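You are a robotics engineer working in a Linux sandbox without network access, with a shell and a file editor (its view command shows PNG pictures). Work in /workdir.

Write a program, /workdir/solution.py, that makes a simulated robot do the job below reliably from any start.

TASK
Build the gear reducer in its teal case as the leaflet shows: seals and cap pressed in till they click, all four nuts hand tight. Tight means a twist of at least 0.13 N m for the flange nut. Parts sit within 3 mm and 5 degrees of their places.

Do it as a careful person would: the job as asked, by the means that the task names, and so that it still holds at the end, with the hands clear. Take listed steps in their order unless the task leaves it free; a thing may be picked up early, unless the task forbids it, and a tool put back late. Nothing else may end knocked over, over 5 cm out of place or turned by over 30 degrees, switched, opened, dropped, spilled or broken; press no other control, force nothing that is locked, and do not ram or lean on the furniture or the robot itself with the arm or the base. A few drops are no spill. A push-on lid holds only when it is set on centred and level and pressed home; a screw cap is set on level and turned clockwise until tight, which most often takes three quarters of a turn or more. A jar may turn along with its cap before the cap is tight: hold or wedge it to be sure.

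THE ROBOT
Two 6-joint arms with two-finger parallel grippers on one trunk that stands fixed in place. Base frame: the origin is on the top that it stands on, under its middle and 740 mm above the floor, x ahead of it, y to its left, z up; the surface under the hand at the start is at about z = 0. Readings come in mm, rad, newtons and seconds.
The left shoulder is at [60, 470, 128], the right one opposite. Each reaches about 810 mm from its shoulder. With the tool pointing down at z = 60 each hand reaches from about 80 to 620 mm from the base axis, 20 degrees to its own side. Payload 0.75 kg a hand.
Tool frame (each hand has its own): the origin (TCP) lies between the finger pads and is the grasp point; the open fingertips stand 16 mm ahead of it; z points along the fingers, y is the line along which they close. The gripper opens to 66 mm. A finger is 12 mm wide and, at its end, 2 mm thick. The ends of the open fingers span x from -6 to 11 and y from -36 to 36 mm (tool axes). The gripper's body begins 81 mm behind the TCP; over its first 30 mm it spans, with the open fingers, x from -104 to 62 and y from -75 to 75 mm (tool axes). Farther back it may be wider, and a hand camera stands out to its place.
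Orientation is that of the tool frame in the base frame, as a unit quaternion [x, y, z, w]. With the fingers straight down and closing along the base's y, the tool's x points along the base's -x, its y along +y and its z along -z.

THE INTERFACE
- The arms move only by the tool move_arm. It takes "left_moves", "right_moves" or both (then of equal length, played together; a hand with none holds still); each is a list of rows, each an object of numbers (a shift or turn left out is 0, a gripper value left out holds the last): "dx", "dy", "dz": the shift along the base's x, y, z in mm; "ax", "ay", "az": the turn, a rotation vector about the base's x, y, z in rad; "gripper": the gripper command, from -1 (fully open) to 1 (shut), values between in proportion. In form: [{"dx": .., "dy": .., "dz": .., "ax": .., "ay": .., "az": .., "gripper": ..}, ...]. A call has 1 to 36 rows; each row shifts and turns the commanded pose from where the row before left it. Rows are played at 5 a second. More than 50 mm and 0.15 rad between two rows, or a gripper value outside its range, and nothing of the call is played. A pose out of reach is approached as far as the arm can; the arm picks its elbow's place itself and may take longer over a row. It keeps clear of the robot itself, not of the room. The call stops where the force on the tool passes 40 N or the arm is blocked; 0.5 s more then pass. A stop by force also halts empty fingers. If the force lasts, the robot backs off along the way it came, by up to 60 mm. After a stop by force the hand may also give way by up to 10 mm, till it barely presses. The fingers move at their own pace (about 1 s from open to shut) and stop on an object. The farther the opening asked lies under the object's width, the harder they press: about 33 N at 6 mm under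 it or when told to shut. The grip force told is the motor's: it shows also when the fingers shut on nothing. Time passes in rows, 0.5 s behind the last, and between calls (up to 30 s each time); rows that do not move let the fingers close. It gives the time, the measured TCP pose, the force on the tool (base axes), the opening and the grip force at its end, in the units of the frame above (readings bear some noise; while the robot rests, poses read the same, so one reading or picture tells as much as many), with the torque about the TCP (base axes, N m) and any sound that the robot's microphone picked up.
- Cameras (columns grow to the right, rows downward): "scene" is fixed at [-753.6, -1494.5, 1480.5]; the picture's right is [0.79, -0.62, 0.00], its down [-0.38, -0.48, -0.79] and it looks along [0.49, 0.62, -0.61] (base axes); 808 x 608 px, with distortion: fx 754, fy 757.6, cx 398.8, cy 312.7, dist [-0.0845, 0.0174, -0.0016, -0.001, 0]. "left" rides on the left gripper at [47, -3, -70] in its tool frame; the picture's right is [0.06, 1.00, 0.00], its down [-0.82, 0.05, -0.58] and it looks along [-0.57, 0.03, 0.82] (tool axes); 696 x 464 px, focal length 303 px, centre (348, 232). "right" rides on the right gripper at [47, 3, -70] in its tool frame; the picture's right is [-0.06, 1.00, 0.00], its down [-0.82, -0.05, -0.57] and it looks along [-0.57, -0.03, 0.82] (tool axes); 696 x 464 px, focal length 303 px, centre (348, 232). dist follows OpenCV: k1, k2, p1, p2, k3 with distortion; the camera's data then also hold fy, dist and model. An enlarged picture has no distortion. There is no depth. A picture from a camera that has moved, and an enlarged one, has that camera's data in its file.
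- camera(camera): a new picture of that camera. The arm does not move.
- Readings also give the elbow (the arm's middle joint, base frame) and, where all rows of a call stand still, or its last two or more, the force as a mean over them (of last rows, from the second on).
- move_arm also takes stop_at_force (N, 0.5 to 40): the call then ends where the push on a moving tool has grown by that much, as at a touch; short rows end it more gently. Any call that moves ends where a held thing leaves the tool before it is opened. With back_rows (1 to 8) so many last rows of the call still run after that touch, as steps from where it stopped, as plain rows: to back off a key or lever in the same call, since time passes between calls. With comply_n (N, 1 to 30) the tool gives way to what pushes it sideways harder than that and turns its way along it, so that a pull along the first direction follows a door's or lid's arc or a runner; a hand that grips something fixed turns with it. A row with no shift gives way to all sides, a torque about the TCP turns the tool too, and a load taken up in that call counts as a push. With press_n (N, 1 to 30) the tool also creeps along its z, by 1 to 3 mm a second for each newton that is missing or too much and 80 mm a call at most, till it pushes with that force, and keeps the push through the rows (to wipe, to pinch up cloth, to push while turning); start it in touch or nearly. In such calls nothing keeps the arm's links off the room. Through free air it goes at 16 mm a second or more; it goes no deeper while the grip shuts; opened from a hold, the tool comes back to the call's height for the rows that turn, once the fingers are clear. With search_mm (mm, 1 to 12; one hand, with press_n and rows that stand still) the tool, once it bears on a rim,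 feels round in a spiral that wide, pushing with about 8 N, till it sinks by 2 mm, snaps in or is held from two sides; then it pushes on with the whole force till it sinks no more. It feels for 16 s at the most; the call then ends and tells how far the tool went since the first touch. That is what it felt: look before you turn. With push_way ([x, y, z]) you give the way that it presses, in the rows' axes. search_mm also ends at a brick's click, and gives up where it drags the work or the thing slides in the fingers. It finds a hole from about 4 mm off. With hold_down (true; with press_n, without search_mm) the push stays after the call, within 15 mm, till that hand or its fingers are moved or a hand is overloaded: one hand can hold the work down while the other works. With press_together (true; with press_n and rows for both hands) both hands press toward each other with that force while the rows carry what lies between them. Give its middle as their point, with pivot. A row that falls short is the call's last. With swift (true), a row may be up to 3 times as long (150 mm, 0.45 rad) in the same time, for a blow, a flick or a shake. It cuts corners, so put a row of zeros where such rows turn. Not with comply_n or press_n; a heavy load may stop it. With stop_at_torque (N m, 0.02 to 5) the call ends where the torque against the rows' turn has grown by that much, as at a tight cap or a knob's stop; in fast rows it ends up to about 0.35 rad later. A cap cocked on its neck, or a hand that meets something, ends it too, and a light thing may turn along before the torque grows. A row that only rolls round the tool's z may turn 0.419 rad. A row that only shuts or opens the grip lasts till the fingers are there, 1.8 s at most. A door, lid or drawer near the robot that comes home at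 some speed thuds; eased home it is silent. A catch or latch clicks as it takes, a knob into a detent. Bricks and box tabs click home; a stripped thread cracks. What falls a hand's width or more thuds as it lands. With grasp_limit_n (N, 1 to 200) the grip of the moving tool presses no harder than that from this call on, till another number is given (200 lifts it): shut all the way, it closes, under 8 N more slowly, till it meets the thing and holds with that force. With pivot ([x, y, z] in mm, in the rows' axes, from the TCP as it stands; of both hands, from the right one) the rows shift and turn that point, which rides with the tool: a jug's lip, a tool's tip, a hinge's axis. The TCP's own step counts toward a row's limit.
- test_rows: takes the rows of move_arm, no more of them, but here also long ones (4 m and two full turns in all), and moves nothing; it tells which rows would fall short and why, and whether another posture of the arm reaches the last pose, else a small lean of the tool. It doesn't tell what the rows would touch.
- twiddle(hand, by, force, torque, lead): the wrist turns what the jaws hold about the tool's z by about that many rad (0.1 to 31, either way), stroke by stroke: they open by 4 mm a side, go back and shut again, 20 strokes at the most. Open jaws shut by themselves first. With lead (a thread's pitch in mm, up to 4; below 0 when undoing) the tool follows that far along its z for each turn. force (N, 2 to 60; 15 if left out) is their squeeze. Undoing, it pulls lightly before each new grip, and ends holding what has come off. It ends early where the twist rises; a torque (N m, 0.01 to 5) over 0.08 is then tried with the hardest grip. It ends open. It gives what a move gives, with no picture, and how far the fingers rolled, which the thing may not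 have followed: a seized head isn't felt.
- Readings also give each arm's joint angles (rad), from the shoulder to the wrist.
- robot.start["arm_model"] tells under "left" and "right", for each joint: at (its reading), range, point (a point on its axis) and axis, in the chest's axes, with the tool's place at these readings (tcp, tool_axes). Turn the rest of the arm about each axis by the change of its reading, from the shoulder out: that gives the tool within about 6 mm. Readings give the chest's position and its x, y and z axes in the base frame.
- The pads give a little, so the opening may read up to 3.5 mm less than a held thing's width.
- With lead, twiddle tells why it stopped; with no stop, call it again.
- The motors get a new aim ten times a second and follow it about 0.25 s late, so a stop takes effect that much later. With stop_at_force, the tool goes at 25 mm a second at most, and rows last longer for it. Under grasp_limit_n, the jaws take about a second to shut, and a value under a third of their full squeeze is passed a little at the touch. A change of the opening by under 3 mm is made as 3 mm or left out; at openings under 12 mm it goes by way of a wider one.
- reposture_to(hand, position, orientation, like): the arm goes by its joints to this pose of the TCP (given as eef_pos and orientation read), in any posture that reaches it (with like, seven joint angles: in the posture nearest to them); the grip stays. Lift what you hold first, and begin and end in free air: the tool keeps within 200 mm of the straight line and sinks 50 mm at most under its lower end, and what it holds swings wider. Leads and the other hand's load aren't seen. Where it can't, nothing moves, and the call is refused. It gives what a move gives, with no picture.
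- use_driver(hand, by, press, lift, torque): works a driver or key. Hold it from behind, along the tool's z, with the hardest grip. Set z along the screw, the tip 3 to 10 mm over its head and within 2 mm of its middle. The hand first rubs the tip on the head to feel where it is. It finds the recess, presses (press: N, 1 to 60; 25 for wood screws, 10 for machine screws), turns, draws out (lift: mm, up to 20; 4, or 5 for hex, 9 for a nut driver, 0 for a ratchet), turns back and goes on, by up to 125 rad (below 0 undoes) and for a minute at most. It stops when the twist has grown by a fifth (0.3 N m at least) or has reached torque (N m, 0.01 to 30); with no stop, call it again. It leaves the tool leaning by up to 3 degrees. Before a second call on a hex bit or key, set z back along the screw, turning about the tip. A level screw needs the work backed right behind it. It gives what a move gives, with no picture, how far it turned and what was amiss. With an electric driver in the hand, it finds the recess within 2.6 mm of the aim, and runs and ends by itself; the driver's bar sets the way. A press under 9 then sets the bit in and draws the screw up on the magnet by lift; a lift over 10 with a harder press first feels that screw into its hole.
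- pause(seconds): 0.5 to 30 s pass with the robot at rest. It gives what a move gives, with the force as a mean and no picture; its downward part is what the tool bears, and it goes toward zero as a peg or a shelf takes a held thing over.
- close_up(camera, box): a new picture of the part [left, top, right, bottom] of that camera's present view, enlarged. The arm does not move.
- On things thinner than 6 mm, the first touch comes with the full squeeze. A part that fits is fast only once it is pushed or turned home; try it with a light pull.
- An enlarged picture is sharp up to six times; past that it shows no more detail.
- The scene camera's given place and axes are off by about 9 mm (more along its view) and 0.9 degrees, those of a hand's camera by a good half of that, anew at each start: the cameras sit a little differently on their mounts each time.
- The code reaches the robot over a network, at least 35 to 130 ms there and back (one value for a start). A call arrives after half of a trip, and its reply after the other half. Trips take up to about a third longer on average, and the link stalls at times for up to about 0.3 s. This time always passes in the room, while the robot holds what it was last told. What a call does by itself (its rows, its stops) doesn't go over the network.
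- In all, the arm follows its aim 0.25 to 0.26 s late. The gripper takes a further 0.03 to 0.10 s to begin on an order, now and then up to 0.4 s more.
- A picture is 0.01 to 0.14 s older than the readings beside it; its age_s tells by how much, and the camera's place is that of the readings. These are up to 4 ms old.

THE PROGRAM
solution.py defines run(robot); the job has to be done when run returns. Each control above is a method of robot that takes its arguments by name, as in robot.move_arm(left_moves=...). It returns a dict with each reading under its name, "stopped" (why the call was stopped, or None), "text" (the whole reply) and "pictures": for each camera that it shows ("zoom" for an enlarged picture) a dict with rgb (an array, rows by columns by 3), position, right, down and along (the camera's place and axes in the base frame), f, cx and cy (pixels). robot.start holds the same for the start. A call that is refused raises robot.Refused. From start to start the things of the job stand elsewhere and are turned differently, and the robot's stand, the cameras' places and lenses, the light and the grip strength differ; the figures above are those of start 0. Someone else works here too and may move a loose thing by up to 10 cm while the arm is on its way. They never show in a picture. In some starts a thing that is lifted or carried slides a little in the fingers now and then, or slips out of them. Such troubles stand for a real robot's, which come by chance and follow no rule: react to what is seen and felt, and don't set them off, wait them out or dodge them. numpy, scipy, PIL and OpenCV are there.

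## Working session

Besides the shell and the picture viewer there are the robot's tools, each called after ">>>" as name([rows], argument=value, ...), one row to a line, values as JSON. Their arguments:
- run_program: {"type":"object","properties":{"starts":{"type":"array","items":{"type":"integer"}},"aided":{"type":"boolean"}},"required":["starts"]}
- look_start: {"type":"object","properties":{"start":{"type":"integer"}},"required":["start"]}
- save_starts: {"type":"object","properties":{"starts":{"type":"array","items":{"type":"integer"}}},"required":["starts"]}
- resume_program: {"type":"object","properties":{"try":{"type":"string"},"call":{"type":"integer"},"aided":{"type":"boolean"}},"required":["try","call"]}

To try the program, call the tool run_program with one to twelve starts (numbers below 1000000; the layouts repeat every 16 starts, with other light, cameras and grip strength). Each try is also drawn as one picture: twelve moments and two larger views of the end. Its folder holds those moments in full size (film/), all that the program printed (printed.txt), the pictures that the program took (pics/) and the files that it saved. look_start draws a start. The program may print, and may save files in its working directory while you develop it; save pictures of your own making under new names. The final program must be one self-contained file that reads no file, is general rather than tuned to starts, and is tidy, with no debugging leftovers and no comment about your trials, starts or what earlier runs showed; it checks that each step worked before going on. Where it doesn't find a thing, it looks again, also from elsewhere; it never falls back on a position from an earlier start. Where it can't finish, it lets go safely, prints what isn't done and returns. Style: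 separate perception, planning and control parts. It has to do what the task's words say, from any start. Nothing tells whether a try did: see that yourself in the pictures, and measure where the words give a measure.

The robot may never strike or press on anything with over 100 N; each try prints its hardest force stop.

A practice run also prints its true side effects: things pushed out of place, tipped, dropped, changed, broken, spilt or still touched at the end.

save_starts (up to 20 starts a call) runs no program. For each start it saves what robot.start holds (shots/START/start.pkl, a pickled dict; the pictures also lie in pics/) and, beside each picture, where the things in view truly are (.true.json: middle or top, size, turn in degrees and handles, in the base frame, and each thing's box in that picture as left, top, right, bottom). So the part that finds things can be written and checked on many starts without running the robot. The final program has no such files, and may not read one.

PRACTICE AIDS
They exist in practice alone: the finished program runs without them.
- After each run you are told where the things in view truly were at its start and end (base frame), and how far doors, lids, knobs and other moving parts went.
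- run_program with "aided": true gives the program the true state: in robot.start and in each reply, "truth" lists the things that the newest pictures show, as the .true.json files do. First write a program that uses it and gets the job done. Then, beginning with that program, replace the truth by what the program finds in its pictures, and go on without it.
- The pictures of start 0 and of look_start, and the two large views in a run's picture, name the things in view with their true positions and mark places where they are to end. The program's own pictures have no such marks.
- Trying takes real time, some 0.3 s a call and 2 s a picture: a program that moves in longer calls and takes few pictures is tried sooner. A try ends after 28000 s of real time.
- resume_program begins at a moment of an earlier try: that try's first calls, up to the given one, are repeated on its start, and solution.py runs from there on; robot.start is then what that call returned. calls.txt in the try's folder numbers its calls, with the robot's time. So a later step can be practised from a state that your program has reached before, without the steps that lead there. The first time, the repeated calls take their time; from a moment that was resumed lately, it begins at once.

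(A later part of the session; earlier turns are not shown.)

```bash
cd /workdir; cat src/d_zparts.py; cat src/g_scene.py
```

```text
# ======================================================================================
# GEOMETRY: the parts
# ======================================================================================


class Prism:
    """An upright piece of a thing, between the heights low and high."""

    def distance(self, points, footed=False):
        """Signed distance from the piece. A footed piece reaches down to the table."""
        along = points[..., 2] - self.high
        return from_block(self.across(points), along if footed else np.maximum(along, self.low - points[..., 2]))

    def corners(self):
        return np.vstack([self.border() + z * Z for z in (self.low, self.high)])


@dataclass
class Tube(Prism):
    """A round piece. A drawn tube's flanks belong to the part's outline."""
    inner: float
    outer: float
    low: float
    high: float
    centre: tuple = (0.0, 0.0)
    drawn: bool = True

    def across(self, points):
        radius = np.hypot(points[..., 0] - self.centre[0], points[..., 1] - self.centre[1])
        return np.maximum(radius - self.outer, self.inner - radius if self.inner else -np.inf)

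    def border(self):
        return arc(self.outer, 0, ANY, 24, self.centre).points


class Hexagon(Tube):
    """A piece with six flats, one of them across the x axis."""

    def across(self, points):
        flats = (points @ radial(np.arange(6) * np.pi / 3).T).max(-1)
        return np.maximum(flats - self.outer, self.inner - np.hypot(points[..., 0], points[..., 1]))


@dataclass
class Block(Prism):
    half: tuple
    low: float
    high: float
    centre: tuple = (0.0, 0.0)
    drawn = False

    def across(self, points):
        return from_block(*np.moveaxis(abs(points[..., :2] - self.centre) - self.half, -1, 0))

    def border(self):
        return np.c_[np.array([[1, 1], [-1, 1], [-1, -1], [1, -1]]) * self.half + self.centre, np.zeros(4)]


class Wedge(Block):
    """A block whose top slopes down to the table on the side of -x."""

    def distance(self, points, footed=False):
        run = points[..., 0] - self.centre[0] + self.half[0]
        slope = np.arctan2(self.high, 2 * self.half[0])
        return np.maximum(super().distance(points, footed), (points[..., 2] - 3) * np.cos(slope) - run * np.sin(slope))


@dataclass
class Wall(Prism):
    """A piece that follows the case's wall."""
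    low: float
    high: float
    drawn = False

    def across(self, points):
        return np.maximum(OUTSIDE.distance(points), -INSIDE.distance(points))

    def border(self):
        return OUTSIDE.outline(0, ANY, 8).points


class Floor(Wall):
    """A piece that fills the case but for its pockets."""

    def across(self, points):
        pockets = [radius - np.hypot(points[..., 0], points[..., 1] - y) for y, radius in POCKETS.items()]
        return np.max([OUTSIDE.distance(points), *pockets], axis=0)


@dataclass(frozen=True)
class Grip:
    """Where the pads close on a part: between two heights, on something of this width."""
    width: float
    low: float
    high: float
    aside: float = 0.0          # how far the pads' middle lies off the centre, along their line
    centre: tuple = (0.0, 0.0)
    facings: tuple = ()         # in the part's frame; any will do if none is given
    room: float = 7.0           # the gap on each side before the fingers close
    ease: float = 7.0           # the gap on each side after they have let go
    toll: float = 0.0           # how much less it is liked than the usual grip


@dataclass(eq=False)
class Part:
    """A kind of thing. Its frame lies in its underside, on its axis."""
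    name: str
    pieces: list
    edges: list = ()
    grips: list = ()
    swatches: list = ()         # (colour, points) as seen from above
    fold: int = 0               # how often its outline repeats in a turn; 0 if it is round
    tumbles: tuple = ()         # the angles at which it lies when it has fallen over
    side_grips: list = ()       # further grips for when it has fallen over
    heavy: bool = False         # whether an arm at long reach can hardly lift it
    matt: bool = False          # whether its sides look darker than its top
    reaches: tuple = (1.5, 1.0, 0.8, 0.6, 0.5)      # how far its edges are looked for, round by round
    plain: float = 0.45         # the share of its edges that shows in a close view when it is there
    tone: tuple = ()            # if its seat looks like it: weights on the cues, the least they give, on what share of its top

    def __post_init__(self):
        self.hull = np.vstack([piece.corners() for piece in self.pieces])
        self.height = float(self.hull[:, 2].max())
        self.radius = float(np.hypot(*self.hull[:, :2].T).max())

    def distance(self, points, footed=False):
        return np.min([piece.distance(points, footed) for piece in self.pieces], axis=0)

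    def resting(self, tilt, spin):
        """The part's pose on the table, with its top fallen by this tilt towards this direction."""
        axes = turn(spin * Z) @ turn(tilt * Y)
        return pose(-(self.hull @ axes[2]).min() * Z, axes)

    def __call__(self, eye):
        """The part's edges that an eye can see."""
        sides = [flanks(tube.outer, tube.low + 1, tube.high - 1, eye, ANY, int(tube.high - tube.low) // 2, tube.centre)
                 for tube in self.pieces if tube.drawn and tube.high - tube.low > 5]
        edges = Outline.join(self.edges)
        outline = Outline.join([edges.shaded(eye) if self.matt else edges] + sides)
        return outline[in_sight(outline.points, eye, lambda points: self.distance(points) < -0.4)]


def ring(radius, z, centre=(0, 0)):
    return arc(radius, z, ANY, 12, centre).points


def grid(xs, ys, z):
    return np.array([[x, y, z] for x in xs for y in ys], float)


def box_grid(low, high, pitch):
    grids = np.meshgrid(*(np.linspace(a, b, int((b - a) / pitch) + 2) for a, b in zip(low, high)))
    return np.stack(grids, -1).reshape(-1, 3)


def teeth(count, root, tip, z):
    """The tooth flanks on a gear's face, with a gap on the x axis."""
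    pieces = []
    for angle in (np.arange(count) + 0.5) * 2 * np.pi / count:
        for side in (1, -1):
            pieces.append(segment([root + 0.8, 1.6 * side, z], [tip - 0.5, 0.7 * side, z], side * Y, ANY, 2)
                          .placed(pose(axes=turn(angle * Z))))
    return Outline.join(pieces)


def hexagon(across, z):
    sides = [segment([across / 2, -across * 0.25, z], [across / 2, across * 0.25, z], X, ANY, 6)]
    return Outline.join([sides[0].placed(pose(axes=turn(k * np.pi / 3 * Z))) for k in range(6)])


def wall_grips(bore, outer, height):
    """Grips on a ring with one finger in its bore, where it must not jam by going deep or by opening."""
    chord, depth = np.sqrt(bore ** 2 - 6 ** 2), min(5.0, bore / 2)
    return [Grip(outer - chord, height - depth, height, side * (outer + chord) / 2,
                 room=min(7.0, chord - 0.8), ease=min(7.0, chord - 2.6), toll=6) for side in (1, -1)]


def bearing(name, bore, inner_ring, outer_ring, outer, height):
    return Part(name, [Tube(bore, outer, 0, height, drawn=False)],
                [arc(inner_ring, height - 1.3, REDDER), arc(outer_ring, height - 1.3, LESS_RED, 60),
                 arc(outer, height - 1.3, ANY, 30), arc(bore, height - 1.3, ANY, 20)],
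                [Grip(2 * outer, height - 6, height)] + wall_grips(bore, outer, height),
                [("red", ring((inner_ring + outer_ring) / 2, height)), ("not red", ring(bore - 3, height)),
                 ("table", ring(outer + 9, 0))], tone=(REDDER, 0.2, 0.5))


def seal(name, bore, outer):
    return Part(name, [Tube(bore, outer, 0, 8)],
                [edge for z in (7, 0.8) for edge in (arc(outer, z, ANY, 60), arc(bore, z, ANY, 30).as_hole())],
                [Grip(2 * outer, 3, 8)] + wall_grips(bore, outer, 8),
                [("black", ring(outer - 5, 8)), ("not black", ring(bore - 5, 4)), ("table", ring(outer + 7, 0))],
                tone=(DARKER, -4.35, 0.8))


SMALL_BEARING = bearing("small bearing", 7.55, 10.1, 15.05, 17.5, 11)
LARGE_BEARING = bearing("large bearing", 12.55, 15.25, 20.65, 23.5, 12)
SMALL_SEAL, LARGE_SEAL = seal("small seal", 7.65, 19), seal("large seal", 12.65, 25)

CAP = Part("cap", [Tube(0, 19, 0, 8)], [arc(19, 7, ANY, 60), arc(19, 0.6, LESS_YELLOW, 60)], [Grip(38, 3, 8)],
           [("yellow", ring(14, 8)), ("not rough", ring(5, 8)), ("table", ring(26, 0))], tone=(YELLOWER, 0.65, 0.8))

SLEEVE = Part("sleeve", [Tube(12.7, 16.1, 0, 16.5, drawn=False)],
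              [arc(16.1, 15.7, ANY, 60), arc(12.7, 15.7, ANY, 50), arc(16.1, 0.5, ANY, 30)],
              [Grip(32.2, 6, 16.5)] + wall_grips(12.7, 16.1, 16.5),
              [("rough", ring(14.5, 14)), ("dim", ring(7, 8)), ("not rough", ring(2, 8)), ("table", ring(26, 0))],
              plain=0.55)

NUT = Part("nut", [Tube(5.3, 10.6, 0, 2.3), Hexagon(5.3, 8.5, 2.3, 12, drawn=False)],
           [hexagon(15.8, 12), hexagon(17, 11.25), hexagon(17, 2.6)]
           + [arc(radius, z, ANY, 30) for radius, z in ((5.93, 12), (5.32, 11.3), (5.32, 0.3), (10.5, 2.1), (10.8, 0.3))],
           [Grip(17, 4.5, 12, facings=tuple(np.pi / 6 + np.arange(6) * np.pi / 3), room=6),
            Grip(18, 4, 12, room=5, toll=7)],
           [("grey", ring(7, 12)), ("rough", ring(5, 12)), ("dim", ring(1.5, 12)), ("table", ring(19, 0))],
           fold=6, reaches=(0.7, 0.5, 0.35, 0.3, 0.3), plain=0.65)

KEY = Outline.join([segment([14.5, -2.2, 33], [14.5, 2.2, 33], X, ANY, 8)]
                   + [segment([12.5, 2.65 * side, 33], [14.2, 2.65 * side, 33], side * Y, ANY, 8) for side in (1, -1)]
                   + [segment([14.55, 2.65 * side, 18], [14.55, 2.65 * side, 31], side * Y, ANY, 8) for side in (1, -1)])
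HOLLOW_SHAFT = Part("hollow shaft", [Tube(8, 12.25, 14, 88), Tube(8, 15.5, 11.5, 14), Tube(8, 12.25, 0, 11.5)],
                    [arc(7.85, 86.8, BRIGHTER, 40), arc(12.25, 86.7, ANY, 50), arc(15.5, 13.4, ANY, 50), arc(12.25, 1, ANY, 30)],
                    [Grip(24.5, 68, 88)],
                    [("rough", ring(9, 88)), ("grey", ring(10, 88)), ("dim", ring(3, 88)), ("not table", ring(5, 70)), ("not table", ring(14, 12))],
                    tumbles=(rad(92.5),), side_grips=[Grip(24.5, 74, 84), Grip(24.5, 42, 52)])

PINION = Part("input pinion",
              [Tube(0, 7.25, 57.5, 104), Tube(0, 10, 48, 57.5), Tube(0, 15.8, 30, 48), Tube(0, 10, 10.5, 30), Tube(0, 7.25, 0, 10.5)],
              [arc(6.2, 104, ANY, 30), arc(7.25, 103.2, ANY, 30), arc(10, 56.7, ANY, 30), arc(10, 48, ANY, 20), arc(10, 11.2, ANY, 20),
               arc(7.25, 1, ANY, 20), teeth(14, 11.5, 16, 48)],
              [Grip(14.5, 82, 104)],
              [("grey", ring(3, 104)), ("not grey", ring(22, 104)), ("rough", ring(13, 48)), ("grey", ring(12, 48)),
               ("not rough", ring(27, 42))],
              fold=14, tumbles=(rad(98),),
              side_grips=[Grip(14.5, 90, 98), Grip(14.5, 62, 72), Grip(31, 34, 44, toll=2), Grip(20, 14, 24, toll=4)])

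LAYSHAFT = Part("layshaft",
                [Tube(0, 7.25, 57.5, 68), Tube(0, 10, 46, 57.5), Tube(0, 33, 34, 46, drawn=False), Tube(0, 15, 13, 34),
                 Tube(0, 10, 10.5, 13), Tube(0, 7.25, 0, 10.5), Tube(35, 35.8, 34, 46)],
                [arc(7.25, 66.8, ANY, 24), arc(9.7, 57.4, ANY, 24), arc(27, 45.7, BRIGHTER, 60), arc(13, 45.7, ANY, 30),
                 arc(7.25, 1, ANY, 20), teeth(34, 31.3, 35.8, 45.7)],
                [Grip(20, 47.5, 57.5)],
                [("grey", ring(21, 46)), ("rough", ring(34, 44)), ("table", ring(50, 30))], fold=34, tumbles=(rad(50),),
                side_grips=[Grip(14.5, 59.5, 68, toll=6)], heavy=True)

KEYWAY = Outline.join([segment([16.2, -3.3, 26], [16.2, 3.3, 26], X, ANY, 10)]
                      + [segment([13, 3.9 * side, 26], [15.8, 3.9 * side, 26], side * Y, ANY, 6) for side in (1, -1)])
WHEEL = Part("wheel", [Tube(12.6, 19.2, 0, 26, drawn=False), Tube(12.6, 45.5, 0, 9, drawn=False), Tube(36.2, 45.5, 0, 12)],
             [arc(13.1, 26, ANY, 40, span=(0.4, 2 * np.pi - 0.4)), arc(18.9, 26, ANY, 50), arc(36.2, 12, ANY, 80),
              arc(41.1, 12, ANY, 44, span=(-np.pi / 44, 87 * np.pi / 44)), teeth(44, 40.7, 45, 12)],
             [Grip(38.4, 14.5, 26)],
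             [("bronze", ring(29, 12)), ("rough", ring(43, 12)), ("dim", ring(5, 20)), ("table", ring(56, 0))],
             fold=44, heavy=True)


def between_ears(oval, z):
    outline = oval.outline(z, ANY)
    return outline[from_studs(outline.points) > 17]


# For each boss of the cover: its place and the radii of its opening, its mouth and its outside.
BOSSES = [(-57.75, 17.0, 25.55, 28.45), (0.0, 11.5, 19.15, 22.85), (47.7, 11.5, 19.15, 22.85)]
EAR_TOP, BOSS_TOP = 16.0, 23.0
COVER_SIDE = between_ears(Oval(-57.6, 58.05, 47.55, 44.2), 6.3)
COVER = Part("cover",
             [Tube(mouth, outer, 6, BOSS_TOP, (0, y), drawn=False) for y, _, mouth, outer in BOSSES]
             + [Tube(5.5, 10.9, 0, EAR_TOP, tuple(stud), drawn=False) for stud in STUDS]
             + [Tube(opening, radius, 0, 6, (0, y), drawn=False) for (y, opening, _, _), radius in zip(BOSSES, (57.5, 50, 44))],
             [arc(mouth, BOSS_TOP, DARKER, 36, (0, y)).as_hole() for y, _, mouth, _ in BOSSES]
             + [arc(outer, BOSS_TOP, DARKER, 36, (0, y)) for y, _, _, outer in BOSSES]
             + [arc(5.43, EAR_TOP, ANY, 20, stud).as_hole() for stud in STUDS]
             + [arc(10.85, EAR_TOP, ANY, 24, stud) for stud in STUDS] + [COVER_SIDE],
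             [Grip(45.6, 9, 23, facings=(np.pi / 2, -np.pi / 2), room=6)],
             [("teal", OUTSIDE.grown(-6).outline(4, ANY, 4).points), ("not teal", COVER_SIDE.points[::6] * (1.15, 1.07, 0)),
              ("teal", np.vstack([ring(8, 14, stud)[::2] for stud in STUDS]))], fold=1, matt=True)

GASKET = Part("gasket",
              [Tube(5.6, 11.3, 0, 2, tuple(stud)) for stud in STUDS] + [Wall(0, 2)],
              [between_ears(Oval(-57.1, 58.25, 47.73, 44.4), 2), Oval(-57.66, 50.72, 48.4, 36.6).outline(2, ANY).as_hole()]
              + [arc(5.42, 2, ANY, 24, stud).as_hole() for stud in STUDS]
              + [arc(11.48, 2, ANY, 16, stud, np.pi * (stud[0] < 0) + np.array([-1.3, 1.3])) for stud in STUDS],
              [Grip(7.5, low, 2, centre=(side * 46.9, 4.0), toll=toll,
                    facings=(side * OUTSIDE.taper + np.pi / 2, side * OUTSIDE.taper - np.pi / 2))
               for low, toll in ((-3, 0), (0.1, 20)) for side in (1, -1)],
              [("green", OUTSIDE.grown(-3.3).outline(2, ANY, 6).points + 5 * Z), ("not green", ring(25, 7)),
               ("green", np.vstack([ring(8, 7, stud)[::2] for stud in STUDS]))], fold=1, matt=True)

CASE = Part("case",
            [Block((83.4, 121.15), 0, PLATE_TOP, (0, -13.15)), Wall(0, RIM)]
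            + [Tube(0, 11.1, 0, RIM, tuple(stud), drawn=False) for stud in STUDS]
            + [Tube(0, 4.9, RIM, STUD_TOP, tuple(stud)) for stud in STUDS],
            [arc(radius, FLOOR, REDDER, 36, (0, y)) for y, radius in POCKETS.items()] + [rim_outline()])
< truncated lines 292-374 >
... is not taken by something else."""
        bearers = (TRAY,) if item.part is GASKET else (RACK,) if item.place[2] > 0 and item.upright else ()
        own = item.footprint
        others = [other.footprint for other in self.things([item]) if other.part not in bearers]
        return all(cv2.intersectConvexConvex(own, other)[0] < 0.3 * min(cv2.contourArea(own), cv2.contourArea(other))
                   for other in others)

    def free_spots(self, item):
        """Places on the table with room around them for a part."""
        radius = np.linalg.norm((item.hull - item.middle)[:, :2], axis=1).max()
        clearance = self.clearance([item], radius + 22)
        return [place for place, bare in self.bare_spots if bare > radius and clearance(place[None]) >= radius + 22]

    def clearance(self, ignore=(), enough=12.0, berth=BERTH):
        """A function that tells how near points come to anything on their way down from above."""
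        boxes = [(item, item.hull[:, :2].min(0) - enough - berth, item.hull.max(0) + enough + berth) for item in self.things(ignore)]

        def nearest(points):
            least, low, high = enough, points.min(0), points.max(0)
            for item, start, end in boxes:
                if (high[:2] > start).all() and (low < end).all():
                    near = points[(points[:, :2] > start).all(1) & (points < end).all(1)]
                    least = min(least, item.distance(near, footed=True).min(initial=np.inf) - berth * (item.part is GASKET))
            return least
        return nearest

    def covers(self, points, eye, ignore=()):
        """Whether the case or its parts stand between points and an eye."""
        items = [item for item in [self.case] + self.fitted if item not in ignore]

        def solid(probes):
            inside = np.zeros(probes.shape[:-1], bool)
            for item in items:
                near = ((probes > item.hull.min(0)) & (probes < item.hull.max(0))).all(-1)
                inside[near] |= item.distance(probes[near]) < -0.4
            return inside
        return ~in_sight(points, eye, solid)

    def uncovered(self, item):
        """The shape of a fitted part without the edges that the rest of the assembly covers."""
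        def shape(eye):
            outline = item.part(eye)
            return outline[~self.covers(carry(item.pose, outline.points), carry(item.pose, eye), ignore=[item])]
        return shape

    def assembly(self, eye):
        """The edges of the case and its parts that an eye sees, as a shape in the case's frame."""
        into_case = inverse(self.case.pose)
        outline = Outline.join([item.outline(eye) for item in [self.case] + self.fitted])
        closed = RIM + 3.5 if self.fitted_one(COVER) else RIM + 0.5 if self.fitted_one(GASKET) else 0
        outline = Outline.join([outline[outline.points[:, 2] > closed],
                                plate_outline(carry(into_case, eye)).placed(self.case.pose)])
        outline = outline[~self.covers(outline.points, eye)].placed(into_case)
        return lambda _eye: outline

# ======================================================================================
# PERCEPTION: colours and the case
# ======================================================================================

TABLE_TINT = np.float32([0.13, 0.33])


def tints(view):
    """A view's cues with the table's brightness taken as 0 and the colour cast taken out."""
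    sample = view.cues[::4, ::4][view.hidden[::4, ::4] == 0]
    table = TABLE_TINT
    for width in (0.2, 0.1, 0.07):
        near = sample[(abs(sample[:, 1:] - table) < width).all(1) & (sample[:, 0] > 4.0)]
        if len(near) < 50:
            return view.cues - np.float32([4.9, 0, 0])
        table = np.median(near[:, 1:], axis=0)
    return view.cues - np.float32(np.r_[np.median(near[:, 0]), table - TABLE_TINT])


def blobs(mask):
    """The pixels of each connected patch of a mask, the largest first."""
    _, labels, stats, _ = cv2.connectedComponentsWithStats(mask.astype(np.uint8))
    order = 1 + np.argsort(-stats[1:, cv2.CC_STAT_AREA])
    return [np.argwhere(labels == label)[:, ::-1].astype(float) for label in order[:30]]


def spot_case(views):
    """Roughly where the case stands: its floor is the largest reddish patch."""
    best, best_area = None, 1500.0
    for view in views:
        tint = tints(view)
        for pixels in blobs((tint[..., 1] > 0.42) & (tint[..., 2] < 0.45) & (view.hidden == 0))[:1]:
            points = view.on_level(pixels, FLOOR)
            area = (view.depth(points) ** 3).sum() / view.f ** 2 / (view.eye[2] - FLOOR)
            if area > best_area:
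                best, best_area = points.mean(0) * (1, 1, 0), area
    return best


def slid_on_table(view, frame, seen, height):
    """A frame moved on its own level until its point at this height appears where that of another frame does."""
    point = carry(frame, height * Z)
    return shifted(frame, view.on_level(view.project(carry(seen, height * Z)), point[2]) - point)


def search_case(view, rough, spins):
    """Fits the empty case in a view whose camera may be some degrees off."""
    starts, spot = [], spot_case([view])
    for spin in spins:
        frame = spun(rough if spot is None else pose(spot, rough[:3, :3]), spin)
        for reach in (48, 24):
            frame = slid_on_table(view, frame, best_shifts(view, empty_case, frame, reach, 3)[0], RIM / 2)
        starts.append(fit_shape(view, empty_case, frame, spread(10, 3, spin=8), [7, 6, 4, 3]))
    frame = max(starts, key=lambda fit: fit.matched).pose
    tilts = [nudged(frame, np.r_[0, 0, 0, tilt]) for tilt in 0.06 * np.array([0 * X, X, -X, Y, -Y])]
    fits = [fit_shape(view, empty_case, best_shifts(view, empty_case, tilted, 8, 2)[0], spread(10, 3), [5, 4, 3, 2, 1.5, 1, 1])
            for tilted in tilts]
    return max(fits, key=lambda fit: fit.matched)


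def fit_fingers(view, reach):
    """Finds the hand's own fingers in its picture, as a pose of the tool."""
    def shape(_eye):
        return finger_outline(view.opening)

    view.hidden[:] = 0
    starts = [best_shifts(view, shape, shifted(view.tool, depth * view.pose[:3, 2]), reach, 1)[0]
              for depth in np.linspace(-reach, reach, 1 + 2 * (reach // 4))]
    fits = [fit_shape(view, shape, start, spread(6, 0.4), [4, 3, 2, 1, 0.5, 0.5], faint=0.15) for start in starts]
    return max(fits, key=lambda fit: fit.matched)


# ======================================================================================
# PERCEPTION: measuring parts
# ======================================================================================


def best_spin(view, shape, frame, period, count):
    """Turns a shape about its axis to where its edges match best."""
    def score(turned):
        outline = seen_outline(view, shape, turned)
        return edge_score(view, outline, *view.normals(outline), 1.5) if len(outline) > 8 else -1

    return max((spun(frame, angle) for angle in (np.arange(count) / count - 0.5) * period), key=score)


def fit_part(view, part, shape, guess, prior, reaches, start):
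    """Fits a part. One with teeth or flats is turned to them first, and once more when its place is better known."""
    if part.fold < 2:
        return fit_shape(view, shape, guess, prior, reaches, start)
    fits = []
    for _ in range(2):
        start = best_spin(view, shape, start, 2 * np.pi / part.fold, 10)
        fits.append(fit_shape(view, shape, spun(guess, heading((inverse(guess) @ start)[:3, 0])), prior, reaches, start))
        start = fits[-1].pose
        if fits[-1].share > 0.8:
            break
    return max(fits, key=lambda fit: fit.matched)


def measure_on_table(view, item, reach):
    """Fits a part that stands within reach of where it is thought to be."""
    part, fits = item.part, []
    reaches = (2.5, *part.reaches) if part.fold == 1 or not item.upright else part.reaches
    for swing in [0] if item.upright else rad([0, 4, -4, 8, -8]):
        guess = turned_about(item.pose, item.middle, swing * Z)
        for seen in best_shifts(view, part, guess, reach, max(0.8, reach / 14), 1 if swing else 3):
            frame = slid_on_table(view, guess, seen, 0.6 * part.height)
            fits.append(fit_part(view, part, part, frame, spread(3, 0.3, 1.5, 5), reaches, frame))
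    best = max(fits, key=lambda fit: fit.matched)
    if part is WHEEL:
        best.pose = turned_to_keyway(view, best.pose)
    return best


def squeezed(seal_part, line):
    """The dark silhouette of a seal that the pads squeeze along a line."""
    line = unit(line * (1, 1, 0))
    across = np.cross(line, Z)
    stretch = np.eye(3) + (0.2 * np.outer(across, across) - 0.85 * np.outer(line, line)) / seal_part.radius

    def shape(eye):
        outline = seal_part(eye)
        outline = outline[outline.faces(eye) == (outline.points[:, 2] < seal_part.height / 2)]
        return Outline(outline.points @ stretch, outline.along, outline.across, np.tile(BRIGHTER, (len(outline), 1)))
    return shape


def measure_in_hand(view, part, expected, askew):
    """Fits a held part. The pads let it slide along them and pitch, but hardly anything else unless it was taken askew."""
    squashes = part in (SMALL_SEAL, LARGE_SEAL) and view.opening > 1.5 * part.radius
    shape = squeezed(part, view.tool[:3, 1] @ expected[:3, :3]) if squashes else part
    axes, pads = np.kron(np.eye(2), view.tool[:3, :3]), carry(view.tool, [PAD, 0, TIP - 3])
    prior = np.diag(np.r_[2.5, 0.6, 2.5, rad([6.0 if askew else 1.0, 3.0, 12.0 if part is NUT else 2.0])] ** 2)
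    lever = moved_origin(expected[:3, 3] - pads)
    prior = lever @ axes @ prior @ axes.T @ lever.T
    reaches = (3, 2, *part.reaches) if part.fold == 1 else part.reaches
    unmoved, *fits = (fit_shape(view, shape, expected, prior, reaches, start)
                      for start in [expected] + best_shifts(view, shape, expected, 7, 0.7, 2))
    slides = [raised(expected, -slide) for slide in (4, 8, 12, 16, -4)]
    pitches = [turned_about(expected, pads, pitch * view.tool[:3, 1]) for pitch in rad([5, -5, 10, -10, 16, -16, 23, -23, 31, -31])]
    for guess in slides + pitches:
        if max(fit.share for fit in [unmoved, *fits]) < 0.62:
            fits.append(fit_shape(view, shape, best_shifts(view, shape, guess, 9, 0.7)[0], prior, reaches))
    moved = max(fits, key=lambda fit: fit.merit)
    return moved if moved.merit > 1.12 * unmoved.merit else unmoved


def measure_clinging(view, part, held):
    """The pose of a ring that has stayed on the finger in its bore since it was held at a pose, or None."""
    side = np.sign(carry(inverse(view.tool), held[:3, 3])[1])
    tip, bore = carry(view.tool, [PAD, side * (view.opening / 2 + 1), TIP]), part.pieces[0].inner
    centred = shifted(held, (tip - held[:3, 3]) * (1, 1, 0))
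    best = None
    for roll in rad([0, 14, -14]):
        fit = measure_in_hand(view, part, turned_about(centred, tip, roll * view.tool[:3, 0]), True)
        inside = carry(inverse(fit.pose), tip)
        if fit.share > 0.55 and fit.matched > 42 and length(inside[:2]) < bore and -3 < inside[2] < part.height + 2:
            best = max(best or fit, fit, key=lambda fit: fit.merit)
        note("clings?", round(fit.share, 2), fit.matched, inside, round(np.degrees(lean_of(fit.pose))))
    return best and best.pose


def leaning_poses(view, part, shape, seat, count):
    """The poses at which the edges of a part that leans on its seat match best."""
    outline = shape(carry(inverse(seat), view.eye))
    outline = outline[::max(1, len(outline) // 120)]
    pitch, pivots = (0.035, [0]) if part.height > 30 else (0.08, [0, part.height])
    slopes = np.arange(-0.4, 0.41, pitch)
    frames = [raised(turned_about(seat, carry(seat, pivot * Z), [x, y, 0]), height)
              for x in slopes for y in slopes if np.hypot(x, y) < 0.41 for pivot in pivots for height in (0, 3, 6, 9, 12)]
    pixels, normals = (np.array(column) for column in zip(*(view.normals(outline.placed(frame)) for frame in frames)))
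    scores = edge_score(view, outline, pixels, normals, 0.8 * view.f / view.depth(seat[:3, 3]))
    return [frames[index] for index in np.argsort(-scores)[:count]]


def measure_on_case(view, part, shape, seat, highest):
    """Fits a part that has been set on its seat. It may stand too high, lean or lie off centre."""
    def guesses():
        yield from ((raised(seat, height), 0.7) for height in np.arange(0, highest + 4, 3.5))
        yield from ((frame, 1.5) for frame in leaning_poses(view, part, shape, seat, 8))
        yield from ((frame, 1.5) for frame in best_shifts(view, shape, raised(seat, highest), 12, 1, 3))

    fits = []
    for guess, doubt in guesses():
        start = best_shifts(view, shape, guess, 2 * doubt, 0.4 * doubt)[0]
        fits.append(fit_part(view, part, shape, guess, spread(doubt, 6, 4, 4), part.reaches, start))
        if fits[-1].share > part.plain + (0.22 if part.fold or part.height > 15 else 0.3):
            break
    return max(fits, key=lambda fit: fit.merit / (1 + length((fit.pose - seat)[:3, 3]) / 100))


def measure_astray(view, bench, item):
    """Fits a loose part that may lean on something."""
    fit = measure_on_case(view, item.part, bench.uncovered(item), item.pose, 0)
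    if item.part is WHEEL:
        fit.pose = turned_to_keyway(view, fit.pose)
    return fit


def shows_tone(view, bench, item, frame):
    """Whether a part's top, where nothing covers it, has the part's tone if it stands at this pose."""
    if not item.part.tone:
        return True
    weights, least, share = item.part.tone
    top = carry(frame, arc(item.part.radius - 5, item.part.height - 1, ANY).points)
    top = top[~bench.covers(top, view.eye, ignore=[item])]
    return (view.sample(view.project(top)) @ weights > least).sum() > share * len(top)


def measure_key(view, shaft):
    """How clearly the hollow shaft's key shows, and the shaft's pose with its x through the key."""
    frame = fit_shape(view, HOLLOW_SHAFT, shaft, spread(1.5, 0.5, 1, 0.01), HOLLOW_SHAFT.reaches).pose
    angles = heading(carry(inverse(frame), view.eye)) + rad(np.arange(-52, 52.1, 0.5))
    scores = mark_scores(view, KEY, [spun(frame, angle) for angle in angles])
    return scores.max(), spun(shaft, angles[scores.argmax()])


def turned_to_keyway(view, wheel):
    """The wheel's pose turned tooth by tooth until its x lies in the keyway, if that shows clearly."""
    frames = [spun(wheel, tooth * 2 * np.pi / WHEEL.fold) for tooth in range(WHEEL.fold)]
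    scores = mark_scores(view, KEYWAY, frames)
    return frames[scores.argmax()] if scores.max() > 1.3 * np.sort(scores)[-4] else wheel


def measure_assembly(view, bench):
    """Where the case appears to be from the arm's present posture."""
    shape = bench.assembly(view.eye)
    lever = moved_origin(bench.case.place - view.tool[:3, 3])
    prior = lever @ spread(1.5, 0.3) @ lever.T
    return fit_shape(view, shape, bench.case.pose, prior, [3, 2, 1.5, 1, 0.7, 0.7])
```

```bash
cd /workdir; sed -n 290,400p src/d_zparts.py; cat src/g_tstrays.py
```

```text
            + [Tube(0, 4.9, RIM, STUD_TOP, tuple(stud)) for stud in STUDS],
            [arc(radius, FLOOR, REDDER, 36, (0, y)) for y, radius in POCKETS.items()] + [rim_outline()])
CASE_FLOOR = Part("case's floor", [Floor(0, FLOOR)] + [Tube(0, radius + 2, 0, POCKET_FLOOR, (0, y)) for y, radius in POCKETS.items()])
MAST = Part("mast", [Tube(0, 55, 0, 40), Tube(0, 50, 0, 600)])
PEDESTAL = Part("arm's foot", [Tube(0, 108, 0, 22), Tube(0, 65, 0, 170)])
RACK_FLOOR = 4.0
RACK = Part("rack", [Block((27, 103), 0, 14)], fold=2,
            swatches=[("pale", grid((-18, 18), range(-90, 91, 20), 12)), ("not pale", grid((-34, 34), range(-90, 91, 20), 12)),
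                      ("not pale", grid((-15, 0, 15), (-112, 112), 12))])
TRAY = Part("tray", [Block((80, 78), 0, 3, (0, -13))] + [Block((80, 4), 0, 10, (0, y)) for y in (-85, -11, 59)])
LEAFLET = Part("leaflet", [Wedge((58, 213), 0, 275, (57, 0))], fold=1,
               swatches=[("pale", grid((4,), range(-200, 201, 25), 6)), ("not table", grid((20, 40), range(-200, 201, 50), 30)),
                         ("table", grid((-8,), range(-200, 201, 25), 0)), ("table", grid((0, 12), (-226, 226), 0))])


@dataclass(eq=False)
class Item:
    """A thing and where it is."""
    part: Part
    pose: np.ndarray

    @property
    def place(self):
        return self.pose[:3, 3]

    @property
    def middle(self):
        return carry(self.pose, self.part.height / 2 * Z)

    @property
    def hull(self):
        return carry(self.pose, self.part.hull)

    @property
    def footprint(self):
        return cv2.convexHull(self.hull[:, :2].astype(np.float32))

    @property
    def upright(self):
        return lean_of(self.pose) < rad(20)

    def distance(self, points, footed=False):
        return self.part.distance(carry(inverse(self.pose), points), footed and self.upright)

    def outline(self, eye):
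        return self.part(carry(inverse(self.pose), eye)).placed(self.pose)


BERTH = 4.0                     # the extra room that the hands leave round the gasket, which a brush may spoil


class Bench:
    """Everything on the table."""

    def __init__(self, case, fixtures):
        self.case, self.fixtures, self.loose, self.fitted = Item(CASE, case), fixtures, [], []
        self.bare_spots = []        # (place, radius) of patches of bare table

    def things(self, ignore=()):
        return [item for item in [self.case] + self.fixtures + self.fitted + self.loose if item not in ignore]

    def fitted_one(self, part):
        return next((item for item in self.fitted if item.part is part), None)

    def on_case(self, item):
        return item.place[2] > PLATE_TOP + 4 and self.case.part.pieces[0].across(carry(inverse(self.case.pose), item.place)) < 0

    def on_table(self, item):
        """Whether a part rests on the table, the rack or the tray in one of its usual poses."""
        usual = min(abs(lean_of(item.pose) - tilt) for tilt in (0, *item.part.tumbles)) < rad(3.5)
        return usual and item.hull[:, 2].min() < max(self.grounds(item.part, item.pose)) + 4.5

    def knows(self, item):
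        """Whether a like part is already known to be at this place."""
        return any(other.part is item.part and length(other.middle - item.middle) < 6 for other in self.things())

    def grounds(self, part, frame):
        """The heights of what a part may rest on at this place."""
        if part is GASKET:
            return TRAY.height, 0.0
        in_rack = any(item.part is RACK and item.distance(frame[:3, 3], footed=True) < -8 for item in self.fixtures)
        return (RACK_FLOOR if in_rack and part.tumbles and lean_of(frame) < rad(20) else 0.0,)

    def has_room_for(self, item):
        """Whether a part's place is not taken by something else."""
        bearers = (TRAY,) if item.part is GASKET else (RACK,) if item.place[2] > 0 and item.upright else ()
        own = item.footprint
        others = [other.footprint for other in self.things([item]) if other.part not in bearers]
        return all(cv2.intersectConvexConvex(own, other)[0] < 0.3 * min(cv2.contourArea(own), cv2.contourArea(other))
                   for other in others)

    def free_spots(self, item):
        """Places on the table with room around them for a part."""
        radius = np.linalg.norm((item.hull - item.middle)[:, :2], axis=1).max()
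        clearance = self.clearance([item], radius + 22)
        return [place for place, bare in self.bare_spots if bare > radius and clearance(place[None]) >= radius + 22]

    def clearance(self, ignore=(), enough=12.0, berth=BERTH):
        """A function that tells how near points come to anything on their way down from above."""
        boxes = [(item, item.hull[:, :2].min(0) - enough - berth, item.hull.max(0) + enough + berth) for item in self.things(ignore)]

        def nearest(points):
            least, low, high = enough, points.min(0), points.max(0)
            for item, start, end in boxes:
                if (high[:2] > start).all() and (low < end).all():
                    near = points[(points[:, :2] > start).all(1) & (points < end).all(1)]
                    least = min(least, item.distance(near, footed=True).min(initial=np.inf) - berth * (item.part is GASKET))
            return least
        return nearest

    def covers(self, points, eye, ignore=()):

# ======================================================================================
# PERCEPTION: finding a part that has fallen on other things
# ======================================================================================

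PATCH = 165.0                   # half the side of the square that is searched at a time


class Relief:
    """The heights of the things round a place, and the poses in which a part may come to rest on them."""

    def __init__(self, bench, middle, cell):
        steps = np.arange(-PATCH, PATCH + cell, cell)
        self.cell, self.yaw = cell, heading(bench.case.pose[:3, 0])
        self.places = middle * (1, 1, 0) + steps[:, None, None] * X + steps[None, :, None] * Y
        self.heights = np.zeros(self.places.shape[:2], np.float32)
        for item in [Item(CASE_FLOOR, bench.case.pose)] + [item for item in bench.things() if item.upright]:
            local = carry(inverse(item.pose), self.places)
            for piece in item.part.pieces:
                self.heights = np.maximum(self.heights, np.float32((piece.across(local) < 0) * (item.place[2] + piece.high)))

    def _attitudes(self, part, reach):
        """A part that is not round stays about level and as it was turned in the hand."""
        step = np.clip(4.5 / reach, rad(6), rad(12))
        steepest, spins = (rad(32), self.yaw + step * np.arange(-3, 4)) if part.fold == 1 else (rad(103), [0])
        return [turn(tilt * radial(way)) @ turn(spin * Z) for spin in spins for tilt in np.arange(0, steepest, step)
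                for way in np.linspace(0, 2 * np.pi, int(2 * np.pi * np.sin(tilt) / step) + 1, endpoint=False)]

    def _touching(self, body):
        """For each place, the height at which a body's origin stands when it is lowered there until it touches."""
        body = body[np.argsort(body[:, 2])]
        cells, lowest = np.unique(np.round(body[:, :2] / self.cell).astype(int), axis=0, return_index=True)
        rim, size = abs(cells).max(), len(self.heights)
        padded, highest = np.pad(self.heights, rim), np.full(self.heights.shape, -np.inf, np.float32)
        for (row, column), z in zip(cells + rim, np.float32(body[lowest, 2])):
            np.maximum(highest, padded[row:row + size, column:column + size] - z, out=highest)
        return highest

    def rests(self, part):
        """For each attitude of a part, the places of its origin at which its middle lies about as low as it can."""
        middle = part.height / 2 * Z
        reach = np.linalg.norm(part.hull - middle, axis=1).max()
        body = box_grid(part.hull.min(0) + 0.7, part.hull.max(0) - 0.7, self.cell / 1.5)
        body = body[abs(part.distance(body) + 0.5 + self.cell / 2) < self.cell / 2] - middle
        attitudes = self._attitudes(part, reach)
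        heights = np.array([self._touching(body @ axes.T) + 0.7 for axes in attitudes])
        under = np.ones((2 * int(reach / self.cell) + 1,) * 2)
        highest, lowest = cv2.dilate(self.heights, under), cv2.erode(self.heights, under)
        limit = (highest > 0) * (heights.min(0) + np.minimum(1 + (highest - lowest) / 3, 6))
        for axes, height in zip(attitudes, heights):
            low = height <= limit
            if low.any():
                yield axes, self.places[low] + height[low, None] * Z - axes @ middle


class Glance:
    """A view reduced to the run of its edges and to one colour, for trying a part in very many poses."""
    POINTS = 32

    def __init__(self, view, colour, middle, cell):
        self.view, self.middle = view, middle
        blur = 0.45 * cell * view.f / length(middle - view.eye)
        cues = cv2.GaussianBlur(view.cues, (0, 0), 0.4 * blur) * np.float32([0.7, 1.5, 1.5])
        across, down = (cv2.Sobel(cues, cv2.CV_32F, *way) * blur / 8 for way in ((1, 0), (0, 1)))
        products = (across ** 2 - down ** 2, 2 * across * down, across ** 2 + down ** 2)
        tensor = cv2.GaussianBlur(np.dstack([product.sum(-1) for product in products]), (0, 0), blur)
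        shade = cv2.pyrUp(colour_maps(view)[colour]) / np.float32(255)
        self.field = np.dstack([tensor[..., :2] / (tensor[..., 2:] + 0.001), shade]) * (view.hidden == 0)[..., None]
        self.field[[0, -1]] = self.field[:, [0, -1]] = 0

    def scores(self, part, axes, origins):
        """How well a part's edges and colour fit with its origin at each of many places, from 0 to 1."""
        view, frame, count = self.view, pose(self.middle, axes), self.POINTS
        outline, swatch = part(carry(inverse(frame), view.eye)), part.swatches[0][1]
        outline = outline[np.linspace(0, len(outline) - 1, count).astype(int)]
        across, down = view.normals(outline.placed(frame))[1].T
        points = np.vstack([outline.points, swatch[::1 + len(swatch) // 13]]) @ axes.T
        local = np.float32((origins - view.eye) @ view.pose[:3, :3])[:, None] + np.float32(points @ view.pose[:3, :3])
        values = view.sample(local[..., :2] / np.maximum(local[..., 2:], 1) * np.float32(view.f) + np.float32(view.centre), self.field)
        edges = values[:, :count, 0] @ (across ** 2 - down ** 2) + values[:, :count, 1] @ (2 * across * down)
        return edges / count * (0.3 + 0.7 * values[:, count:, 2].mean(1))


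def stray_proposals(views, bench, part, middle):
    """The resting poses round a place at which a part's edges and colour fit best, as (score, pose) and well apart."""
    cell = 2.0 if max(part.radius, part.height) < 30 else 3.0
    patch = middle + 0.7 * grid((-PATCH, 0, PATCH), (-PATCH, 0, PATCH), 0)
    glances = [Glance(view, part.swatches[0][0], middle, cell) for view in views if view.shows(view.project(patch)).sum() > 1]
    best, chosen = [], []
    for axes, origins in Relief(bench, middle, cell).rests(part) if glances else ():
        scores = np.sort([glance.scores(part, axes, origins) for glance in glances], axis=0)[-2:].mean(0)
        best += [(float(scores[index]), pose(origins[index], axes)) for index in np.argsort(-scores)[:40]]
    for score, frame in sorted(best, key=lambda entry: -entry[0]):
        if score > 0.4 and all(np.linalg.norm(carry(frame - other, [0 * Z, 25 * Z]), axis=1).max() > 9 for _, other in chosen):
            chosen.append((score, frame))
            yield score, frame


def find_strays(views, bench, part, middle):
    """Where round a place a part seems to lie on or against other things, the likeliest first."""
    found = []
    for score, frame in islice(stray_proposals(views, bench, part, middle), 8):
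        item = Item(part, frame)
        clearest, shape = clearest_views(views, bench, item), bench.uncovered(item)
        if clearest:
            frame = fit_shape(clearest, shape, frame, spread(2, 6, 3), (3, 2.5, 2, 1.5)).pose
            fits = [fit_part(view, part, shape, frame, spread(2, 5, 1.5), part.reaches, best_shifts(view, shape, frame, 3, 0.6)[0])
                    for view in clearest]
            item.pose = max(fits, key=lambda fit: fit.matched).pose
            found.append((score * np.mean([fit.share for fit in fits]), item))
            note("stray?", round(score, 2), np.round([fit.share for fit in fits], 2), (item.middle - bench.case.place).round(), round(np.degrees(lean_of(item.pose))))
    return [item for belief, item in sorted(found, key=lambda entry: -entry[0]) if belief > 0.28 and not bench.knows(item)]
```

```bash
cd /workdir; cat src/n_job.py; sed -n 290,345p src/m_skills.py
```

```text
# ======================================================================================
# CONTROL: the leaflet's steps
# ======================================================================================

ATTEMPTS = 10
MESHING = tuple(np.array([0, 0.5, 0.25, -0.25]) * 2 * np.pi / PINION.fold)
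KEYING = tuple(rad([0, 0, 3, -3, 6, -6]))
NUT_TRAVEL = 9.0                # how far a nut's thread takes it down


@dataclass
class Step:
    """A part and its seat, which is given in the case's frame."""
    name: str
    part: Part
    seat: Seat
    slack: float                # how far above its seat the part may seem to stand when it is home
    spans: tuple = ()           # the openings at which the fingertips can press on it
    clicks: bool = False

    @property
    def forces(self):
        """How hard the part may be pressed, go after go. A nut gets as many goes."""
        return (35, 35, 35) if self.clicks else (14, 20, 28) if self.spans or self.part is NUT else ()

    def has_entered(self, miss):
        """Whether a part that is so far off its place can be pressed or screwed home from there."""
        if self.part is NUT:
            return length(miss[:2]) < 2.2 and miss[2] < self.seat.entry - 3
        return length(miss[:2]) < 4 + 10 * length(miss[3:5])

    def is_home(self, miss):
        if self.part is GASKET:
            return length(miss[:2]) < 2.2 and miss[2] < self.slack
        return length(miss[:2]) < 2.2 and miss[2] < self.slack and length(miss[3:5]) < rad(4.2)


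def at(y, z, x=0.0):
    return pose([x, y, z])


STEPS = [
    Step("large bearing in the case", LARGE_BEARING, Seat(at(OUTPUT, 17), (6.9,), 3), 2.8, (36,)),
    Step("layshaft's bearing in the case", SMALL_BEARING, Seat(at(LAY, 17), (6.9,), 3), 2.8, (24, 16)),
    Step("pinion's bearing in the case", SMALL_BEARING, Seat(at(INPUT, 17), (6.9,), 3), 2.8, (24, 16)),
    Step("hollow shaft", HOLLOW_SHAFT, Seat(at(OUTPUT, 18), (11,)), 5.5),
    Step("wheel", WHEEL, Seat(at(OUTPUT, 32), (74, 19), keyed=True, hosts=(HOLLOW_SHAFT,), twists=KEYING), 8),
    Step("sleeve", SLEEVE, Seat(at(OUTPUT, 58), (48,), 2), 4),
    Step("layshaft", LAYSHAFT, Seat(at(LAY, 18), (13, 10), twists=MESHING), 4),
    Step("input pinion", PINION, Seat(at(INPUT, 18), (16, 10), twists=MESHING), 4.5),
    Step("gasket", GASKET, Seat(at(0, 67.5), release=37.5, keyed=True, by_eye=True), 25),
    Step("cover", COVER, Seat(at(0, 69.5), (33.5, 5.5), keyed=True, hosts=(LAYSHAFT, PINION, GASKET)), 3),
    Step("large bearing in the cover", LARGE_BEARING, Seat(at(OUTPUT, 75.5), (30.5,), 12.7, hosts=(COVER,)), 3, (36,)),
    Step("layshaft's bearing in the cover", SMALL_BEARING, Seat(at(LAY, 75.5), (17,), 13.5, hosts=(COVER,)), 2.8, (22,)),
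    Step("pinion's bearing in the cover", SMALL_BEARING, Seat(at(INPUT, 75.5), (46.5,), 13.5, hosts=(COVER,)), 2.8, (22,)),
    Step("small seal", SMALL_SEAL, Seat(at(INPUT, 86.5), (35.5,), 3, hosts=(COVER,)), 5.5, (24,), clicks=True),
    Step("cap", CAP, Seat(at(LAY, 86.5), release=3.5, hosts=(COVER,), by_eye=True), 5.5, (16,), clicks=True),
    Step("large seal", LARGE_SEAL, Seat(at(OUTPUT, 87.5), (18.5,), 2, hosts=(COVER,)), 5.5, (35,), clicks=True),
    *(Step(f"nut {number}", NUT, Seat(at(y, 84.8, x), (18.2,), NUT_TRAVEL, hosts=(COVER,)), 2.6)
      for number, (x, y) in enumerate(STUDS, 1)),
]


class Job:
    """Works through the steps, checks each one and mends what went wrong."""

    def __init__(self, robot):
        self.cell, self.bench = Cell(robot), None
        self.todo, self.surveys = list(STEPS), 0
        self.misses = []            # places at which a close look did not find what a survey had shown

    def _take_stock(self, views):
        take_stock(views, self.bench, [step.part for step in self.todo], [arm.shoulder for arm in self.cell.arms.values()])
        self.surveys += 1
        note("STOCK", [(item.part.name, item.place.round().tolist(), np.round(getattr(item, "why", 0), 2).tolist()) for item in self.bench.loose])

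    def look_round(self):
        views = self.cell.look_round()
        robot = [Item(MAST, pose([-10, 0, 0]))] + [Item(PEDESTAL, pose(arm.shoulder * (1, 1, 0))) for arm in self.cell.arms.values()]
        self.bench = Bench(self.cell.case, robot)
        self._take_stock(views)

    def _search(self, step):
        """Looks at the whole bench anew. If a part for the step is short there and stands on its seat, gives that."""
        bench, views = self.bench, self.cell.sweep_again(self.surveys)
        self._take_stock(views)
        doubted = [item for item in bench.loose if item.part is step.part and any(length(item.place - place) < 10 for place in self.misses)]
        bench.loose = [item for item in bench.loose if item not in doubted]
        if sum(item.part is step.part for item in bench.loose) < sum(other.part is step.part for other in self.todo):
            item = Item(step.part, bench.case.pose @ step.seat.pose)
            if inspect(self.cell, bench, item, step.seat.entry) is not None:
                return item
            self._track_down(step.part, views + self.cell.look_round_case())
        bench.loose += [item for item in doubted if not any(other.part is item.part and length(other.place - item.place) < 20 for other in bench.loose)]
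        return None

    def _track_down(self, part, views):
        """Looks for a part that has fallen into or on the case, or else on any other thing."""
        for middle in [carry(self.bench.case.pose, CASE_MIDDLE), *grid((170, 490), (-440, -150, 140, 430), 20)]:
            for stray in find_strays(views, self.bench, part, middle)[:2]:
                seen = inspect(self.cell, self.bench, stray, 0, least=0.66)
                if seen is not None and not self.bench.knows(Item(part, seen)):
                    self.bench.loose.append(Item(part, seen))
                    note("STRAY", (seen[:3, 3] - self.bench.case.place).round(), round(np.degrees(lean_of(seen))))
                    return

    def _seat(self, step):
        """A step's seat in the base frame."""
        frame = self.bench.case.pose @ step.seat.pose
        if step.part is WHEEL:
            shaft = self.bench.fitted_one(HOLLOW_SHAFT)
            find_key(self.cell, shaft)
            frame[:3, :3] = shaft.pose[:3, :3]
        hosts = tuple(item for item in self.bench.fitted if item.part in step.seat.hosts)
        return replace(step.seat, pose=frame, hosts=hosts)

    def _reach_for(self, part, seat):
        """A hand that stands over a part of this kind and has a way to move it."""
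        items = [item for item in self.bench.loose if item.part is part]
        items = [item for item in items if not self.bench.on_table(item)] or items
        for _ in range(3):
            hold = plan_move(self.bench, self.cell.arms, items, seat)
            if hold is None:
                raise Missing(f"no {part.name} is within reach")
            note("PLAN", part.name, hold.item.place, hold.side, hold.grip.toll, np.degrees([*hold.slant, hold.taken, hold.set_down]), round(hold.merit), hold.seat is seat)
            carrier, items = Carrier(self.cell, self.bench, hold), [hold.item]
            try:
                if carrier.approach():
                    break
            except Missing:
                self.misses.append(hold.item.place)
                raise
        return carrier

    def _move_part(self, carrier):
        """Carries out one move. A part that does not go in is put back."""
        carrier.pick()
        try:
            carrier.insert()
        except Slipped:
            raise
        except Trouble:
            carrier.put_back()
            raise
        carrier.let_go()

    def _fetch(self, step):
        """Brings a step's part to its seat, by way of the table if no hand can do it in one move."""
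        seat = self._seat(step)
        for _ in range(3):
            carrier = self._reach_for(step.part, seat)
            try:
                self._move_part(carrier)
            except Slipped as slip:
                self.bench.loose.remove(carrier.item)
                lost_at = carrier.pose
                carrier.leave()
                if length((lost_at - seat.pose)[:2, 3]) > 15:
                    raise Missing(str(slip)) from slip
                return Item(step.part, seat.pose.copy())
            if carrier.seat is seat:
                self.bench.loose.remove(carrier.item)
                return carrier.item
        raise Trouble(f"the {step.part.name} does not get to its place")

    def _secure(self, step, item, clicks):
        """Presses or screws a part home as far as it needs that. Gives whether it is home, and where it was last seen."""
        pressed, tight, seen = None, False, None
        for force in (*step.forces, None):
            if step.clicks and self.cell.link.clicks > clicks:
                return True, seen
            seen = inspect(self.cell, self.bench, item, step.seat.entry)
            if seen is None:
                break
            miss = difference(seen, item.pose)
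            if step.is_home(miss) and (tight if step.part is NUT else not step.clicks or force is None):
                return True, seen
            if force is None or not step.has_entered(miss):
                break
            if step.part is NUT:
                item.pose[:3, :3] = turn(heading(seen[:3, 0]) * Z)
                tight = Fastener(self.cell, self.bench, item, float(np.clip(miss[2], 0, NUT_TRAVEL))).run()
            else:
                pressed = press(self.cell, self.bench, item, step.spans, force, pressed)
        return False, seen

    def do(self, step):
        """Goes at a step until its part is seen to be home."""
        bench, clicks = self.bench, self.cell.link.clicks
        placed, lost = None, False
        for _ in range(ATTEMPTS):
            try:
                if placed is None:
                    placed, lost = self._search(step) if lost else None, False
                    placed = placed or self._fetch(step)
                    bench.fitted.append(placed)
                home, seen = self._secure(step, placed, clicks)
                if home:
                    return
                bench.fitted.remove(placed)
                placed = None
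                if seen is None:
                    raise Missing(f"the {step.part.name} is not in its place")
                bench.loose.append(Item(step.part, seen))
            except Trouble as trouble:
                print(f"{step.name}: {trouble}")
                note("TROUBLE", repr(trouble))
                lost |= isinstance(trouble, Missing)
        raise Hopeless(f"the {step.part.name} could not be fitted")

    def build(self):
        if self.bench is None:
            self.look_round()
        while self.todo:
            note(begin(self))
            self.do(self.todo[0])
            del self.todo[0]

    def stand_clear(self):
        for hand in (self.cell.active, *self.cell.hands.values()):
            try:
                self.cell.park(hand)
            except Trouble as trouble:
                print(trouble)


def run(robot):
    job = Job(robot)
    try:
        job.build()
    except (Trouble, Hopeless) as reason:
        print(f"Stopped: {reason}. Not done: {', '.join(step.name for step in job.todo)}.")
    else:
        print("The gear reducer is built.")
    job.stand_clear()

    def leave(self):
        """Goes up and away after the part has been lost."""
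        self.holding = False
        self.hand.grip(max(self.hand.opening, self.grip.width) + 6)
        self.hand.rise(max(20.0, CLEAR_LEVEL - self.hand.aim[2, 3]))

    def put_back(self):
        """Lifts the part out of wherever it is and sets it down where it came from."""
        self.hand.rise(max(10.0, STUD_TOP + 25 - self.pose[2, 3]))
        try:
            self.bring(self.item.pose, 0)
        except Trouble:
            self.check_grip()
            self.target, self.offset = raised(self.pose, -self.pose[2, 3]), np.eye(4)
        self._lower(0, pace=3, push=5)
        self.let_go()


# ======================================================================================
# CONTROL: checking, pressing and tightening
# ======================================================================================


def inspect(cell, bench, item, highest, least=0.0):
    """Where a part that should be at a place truly is, or None if that much of its edges does not show from any side."""
    for swing in (0.0, 0.9, -0.9):
        hand = cell.view_of(carry(item.pose, item.part.height * Z), swing)
        offset = case_offset(hand.look(), bench)
        view = hand.look(around(item.hull, 12))
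        fit = measure_on_case(view, item.part, bench.uncovered(item), offset @ item.pose, highest)
        note("INSPECT", item.part.name, round(fit.share, 2), fit.matched, deg(difference(fit.pose, offset @ item.pose)))
        note(tell(item.part))
        if fit.share > max(least, item.part.plain) and fit.matched > 24 and shows_tone(view, bench, item, fit.pose):
            return inverse(offset) @ fit.pose
    return None


def press(cell, bench, item, spans, force, avoid=None):
    """Presses on a part with both fingertips. Gives the pose in which it did."""
    plan = plan_press(bench, cell.arms, item, spans, avoid)
    if plan is None:
        raise Trouble(f"no hand gets at the {item.part.name} to press it")
    side, goal, span = plan
    hand, clicks = cell.take(side), cell.link.clicks
    hand.travel(within_reach(hand.arm, raised(goal, 60)), CLEAR_LEVEL, opening=WIDEST)
    goal = case_offset(hand.look(), bench) @ goal
    hand.move(raised(goal, 26), pace=15, opening=span)
    hand.move(raised(goal, 18), pace=8)
    hand.move(raised(goal, -2), pace=4, touch=True)
    note("touched", side, span, deg(difference(hand.tool, goal)), hand.force)
    hand.bear_down(force, clicks)
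    hand.move(raised(goal, 25), raised(goal, 60), pace=12)
    return goal
```

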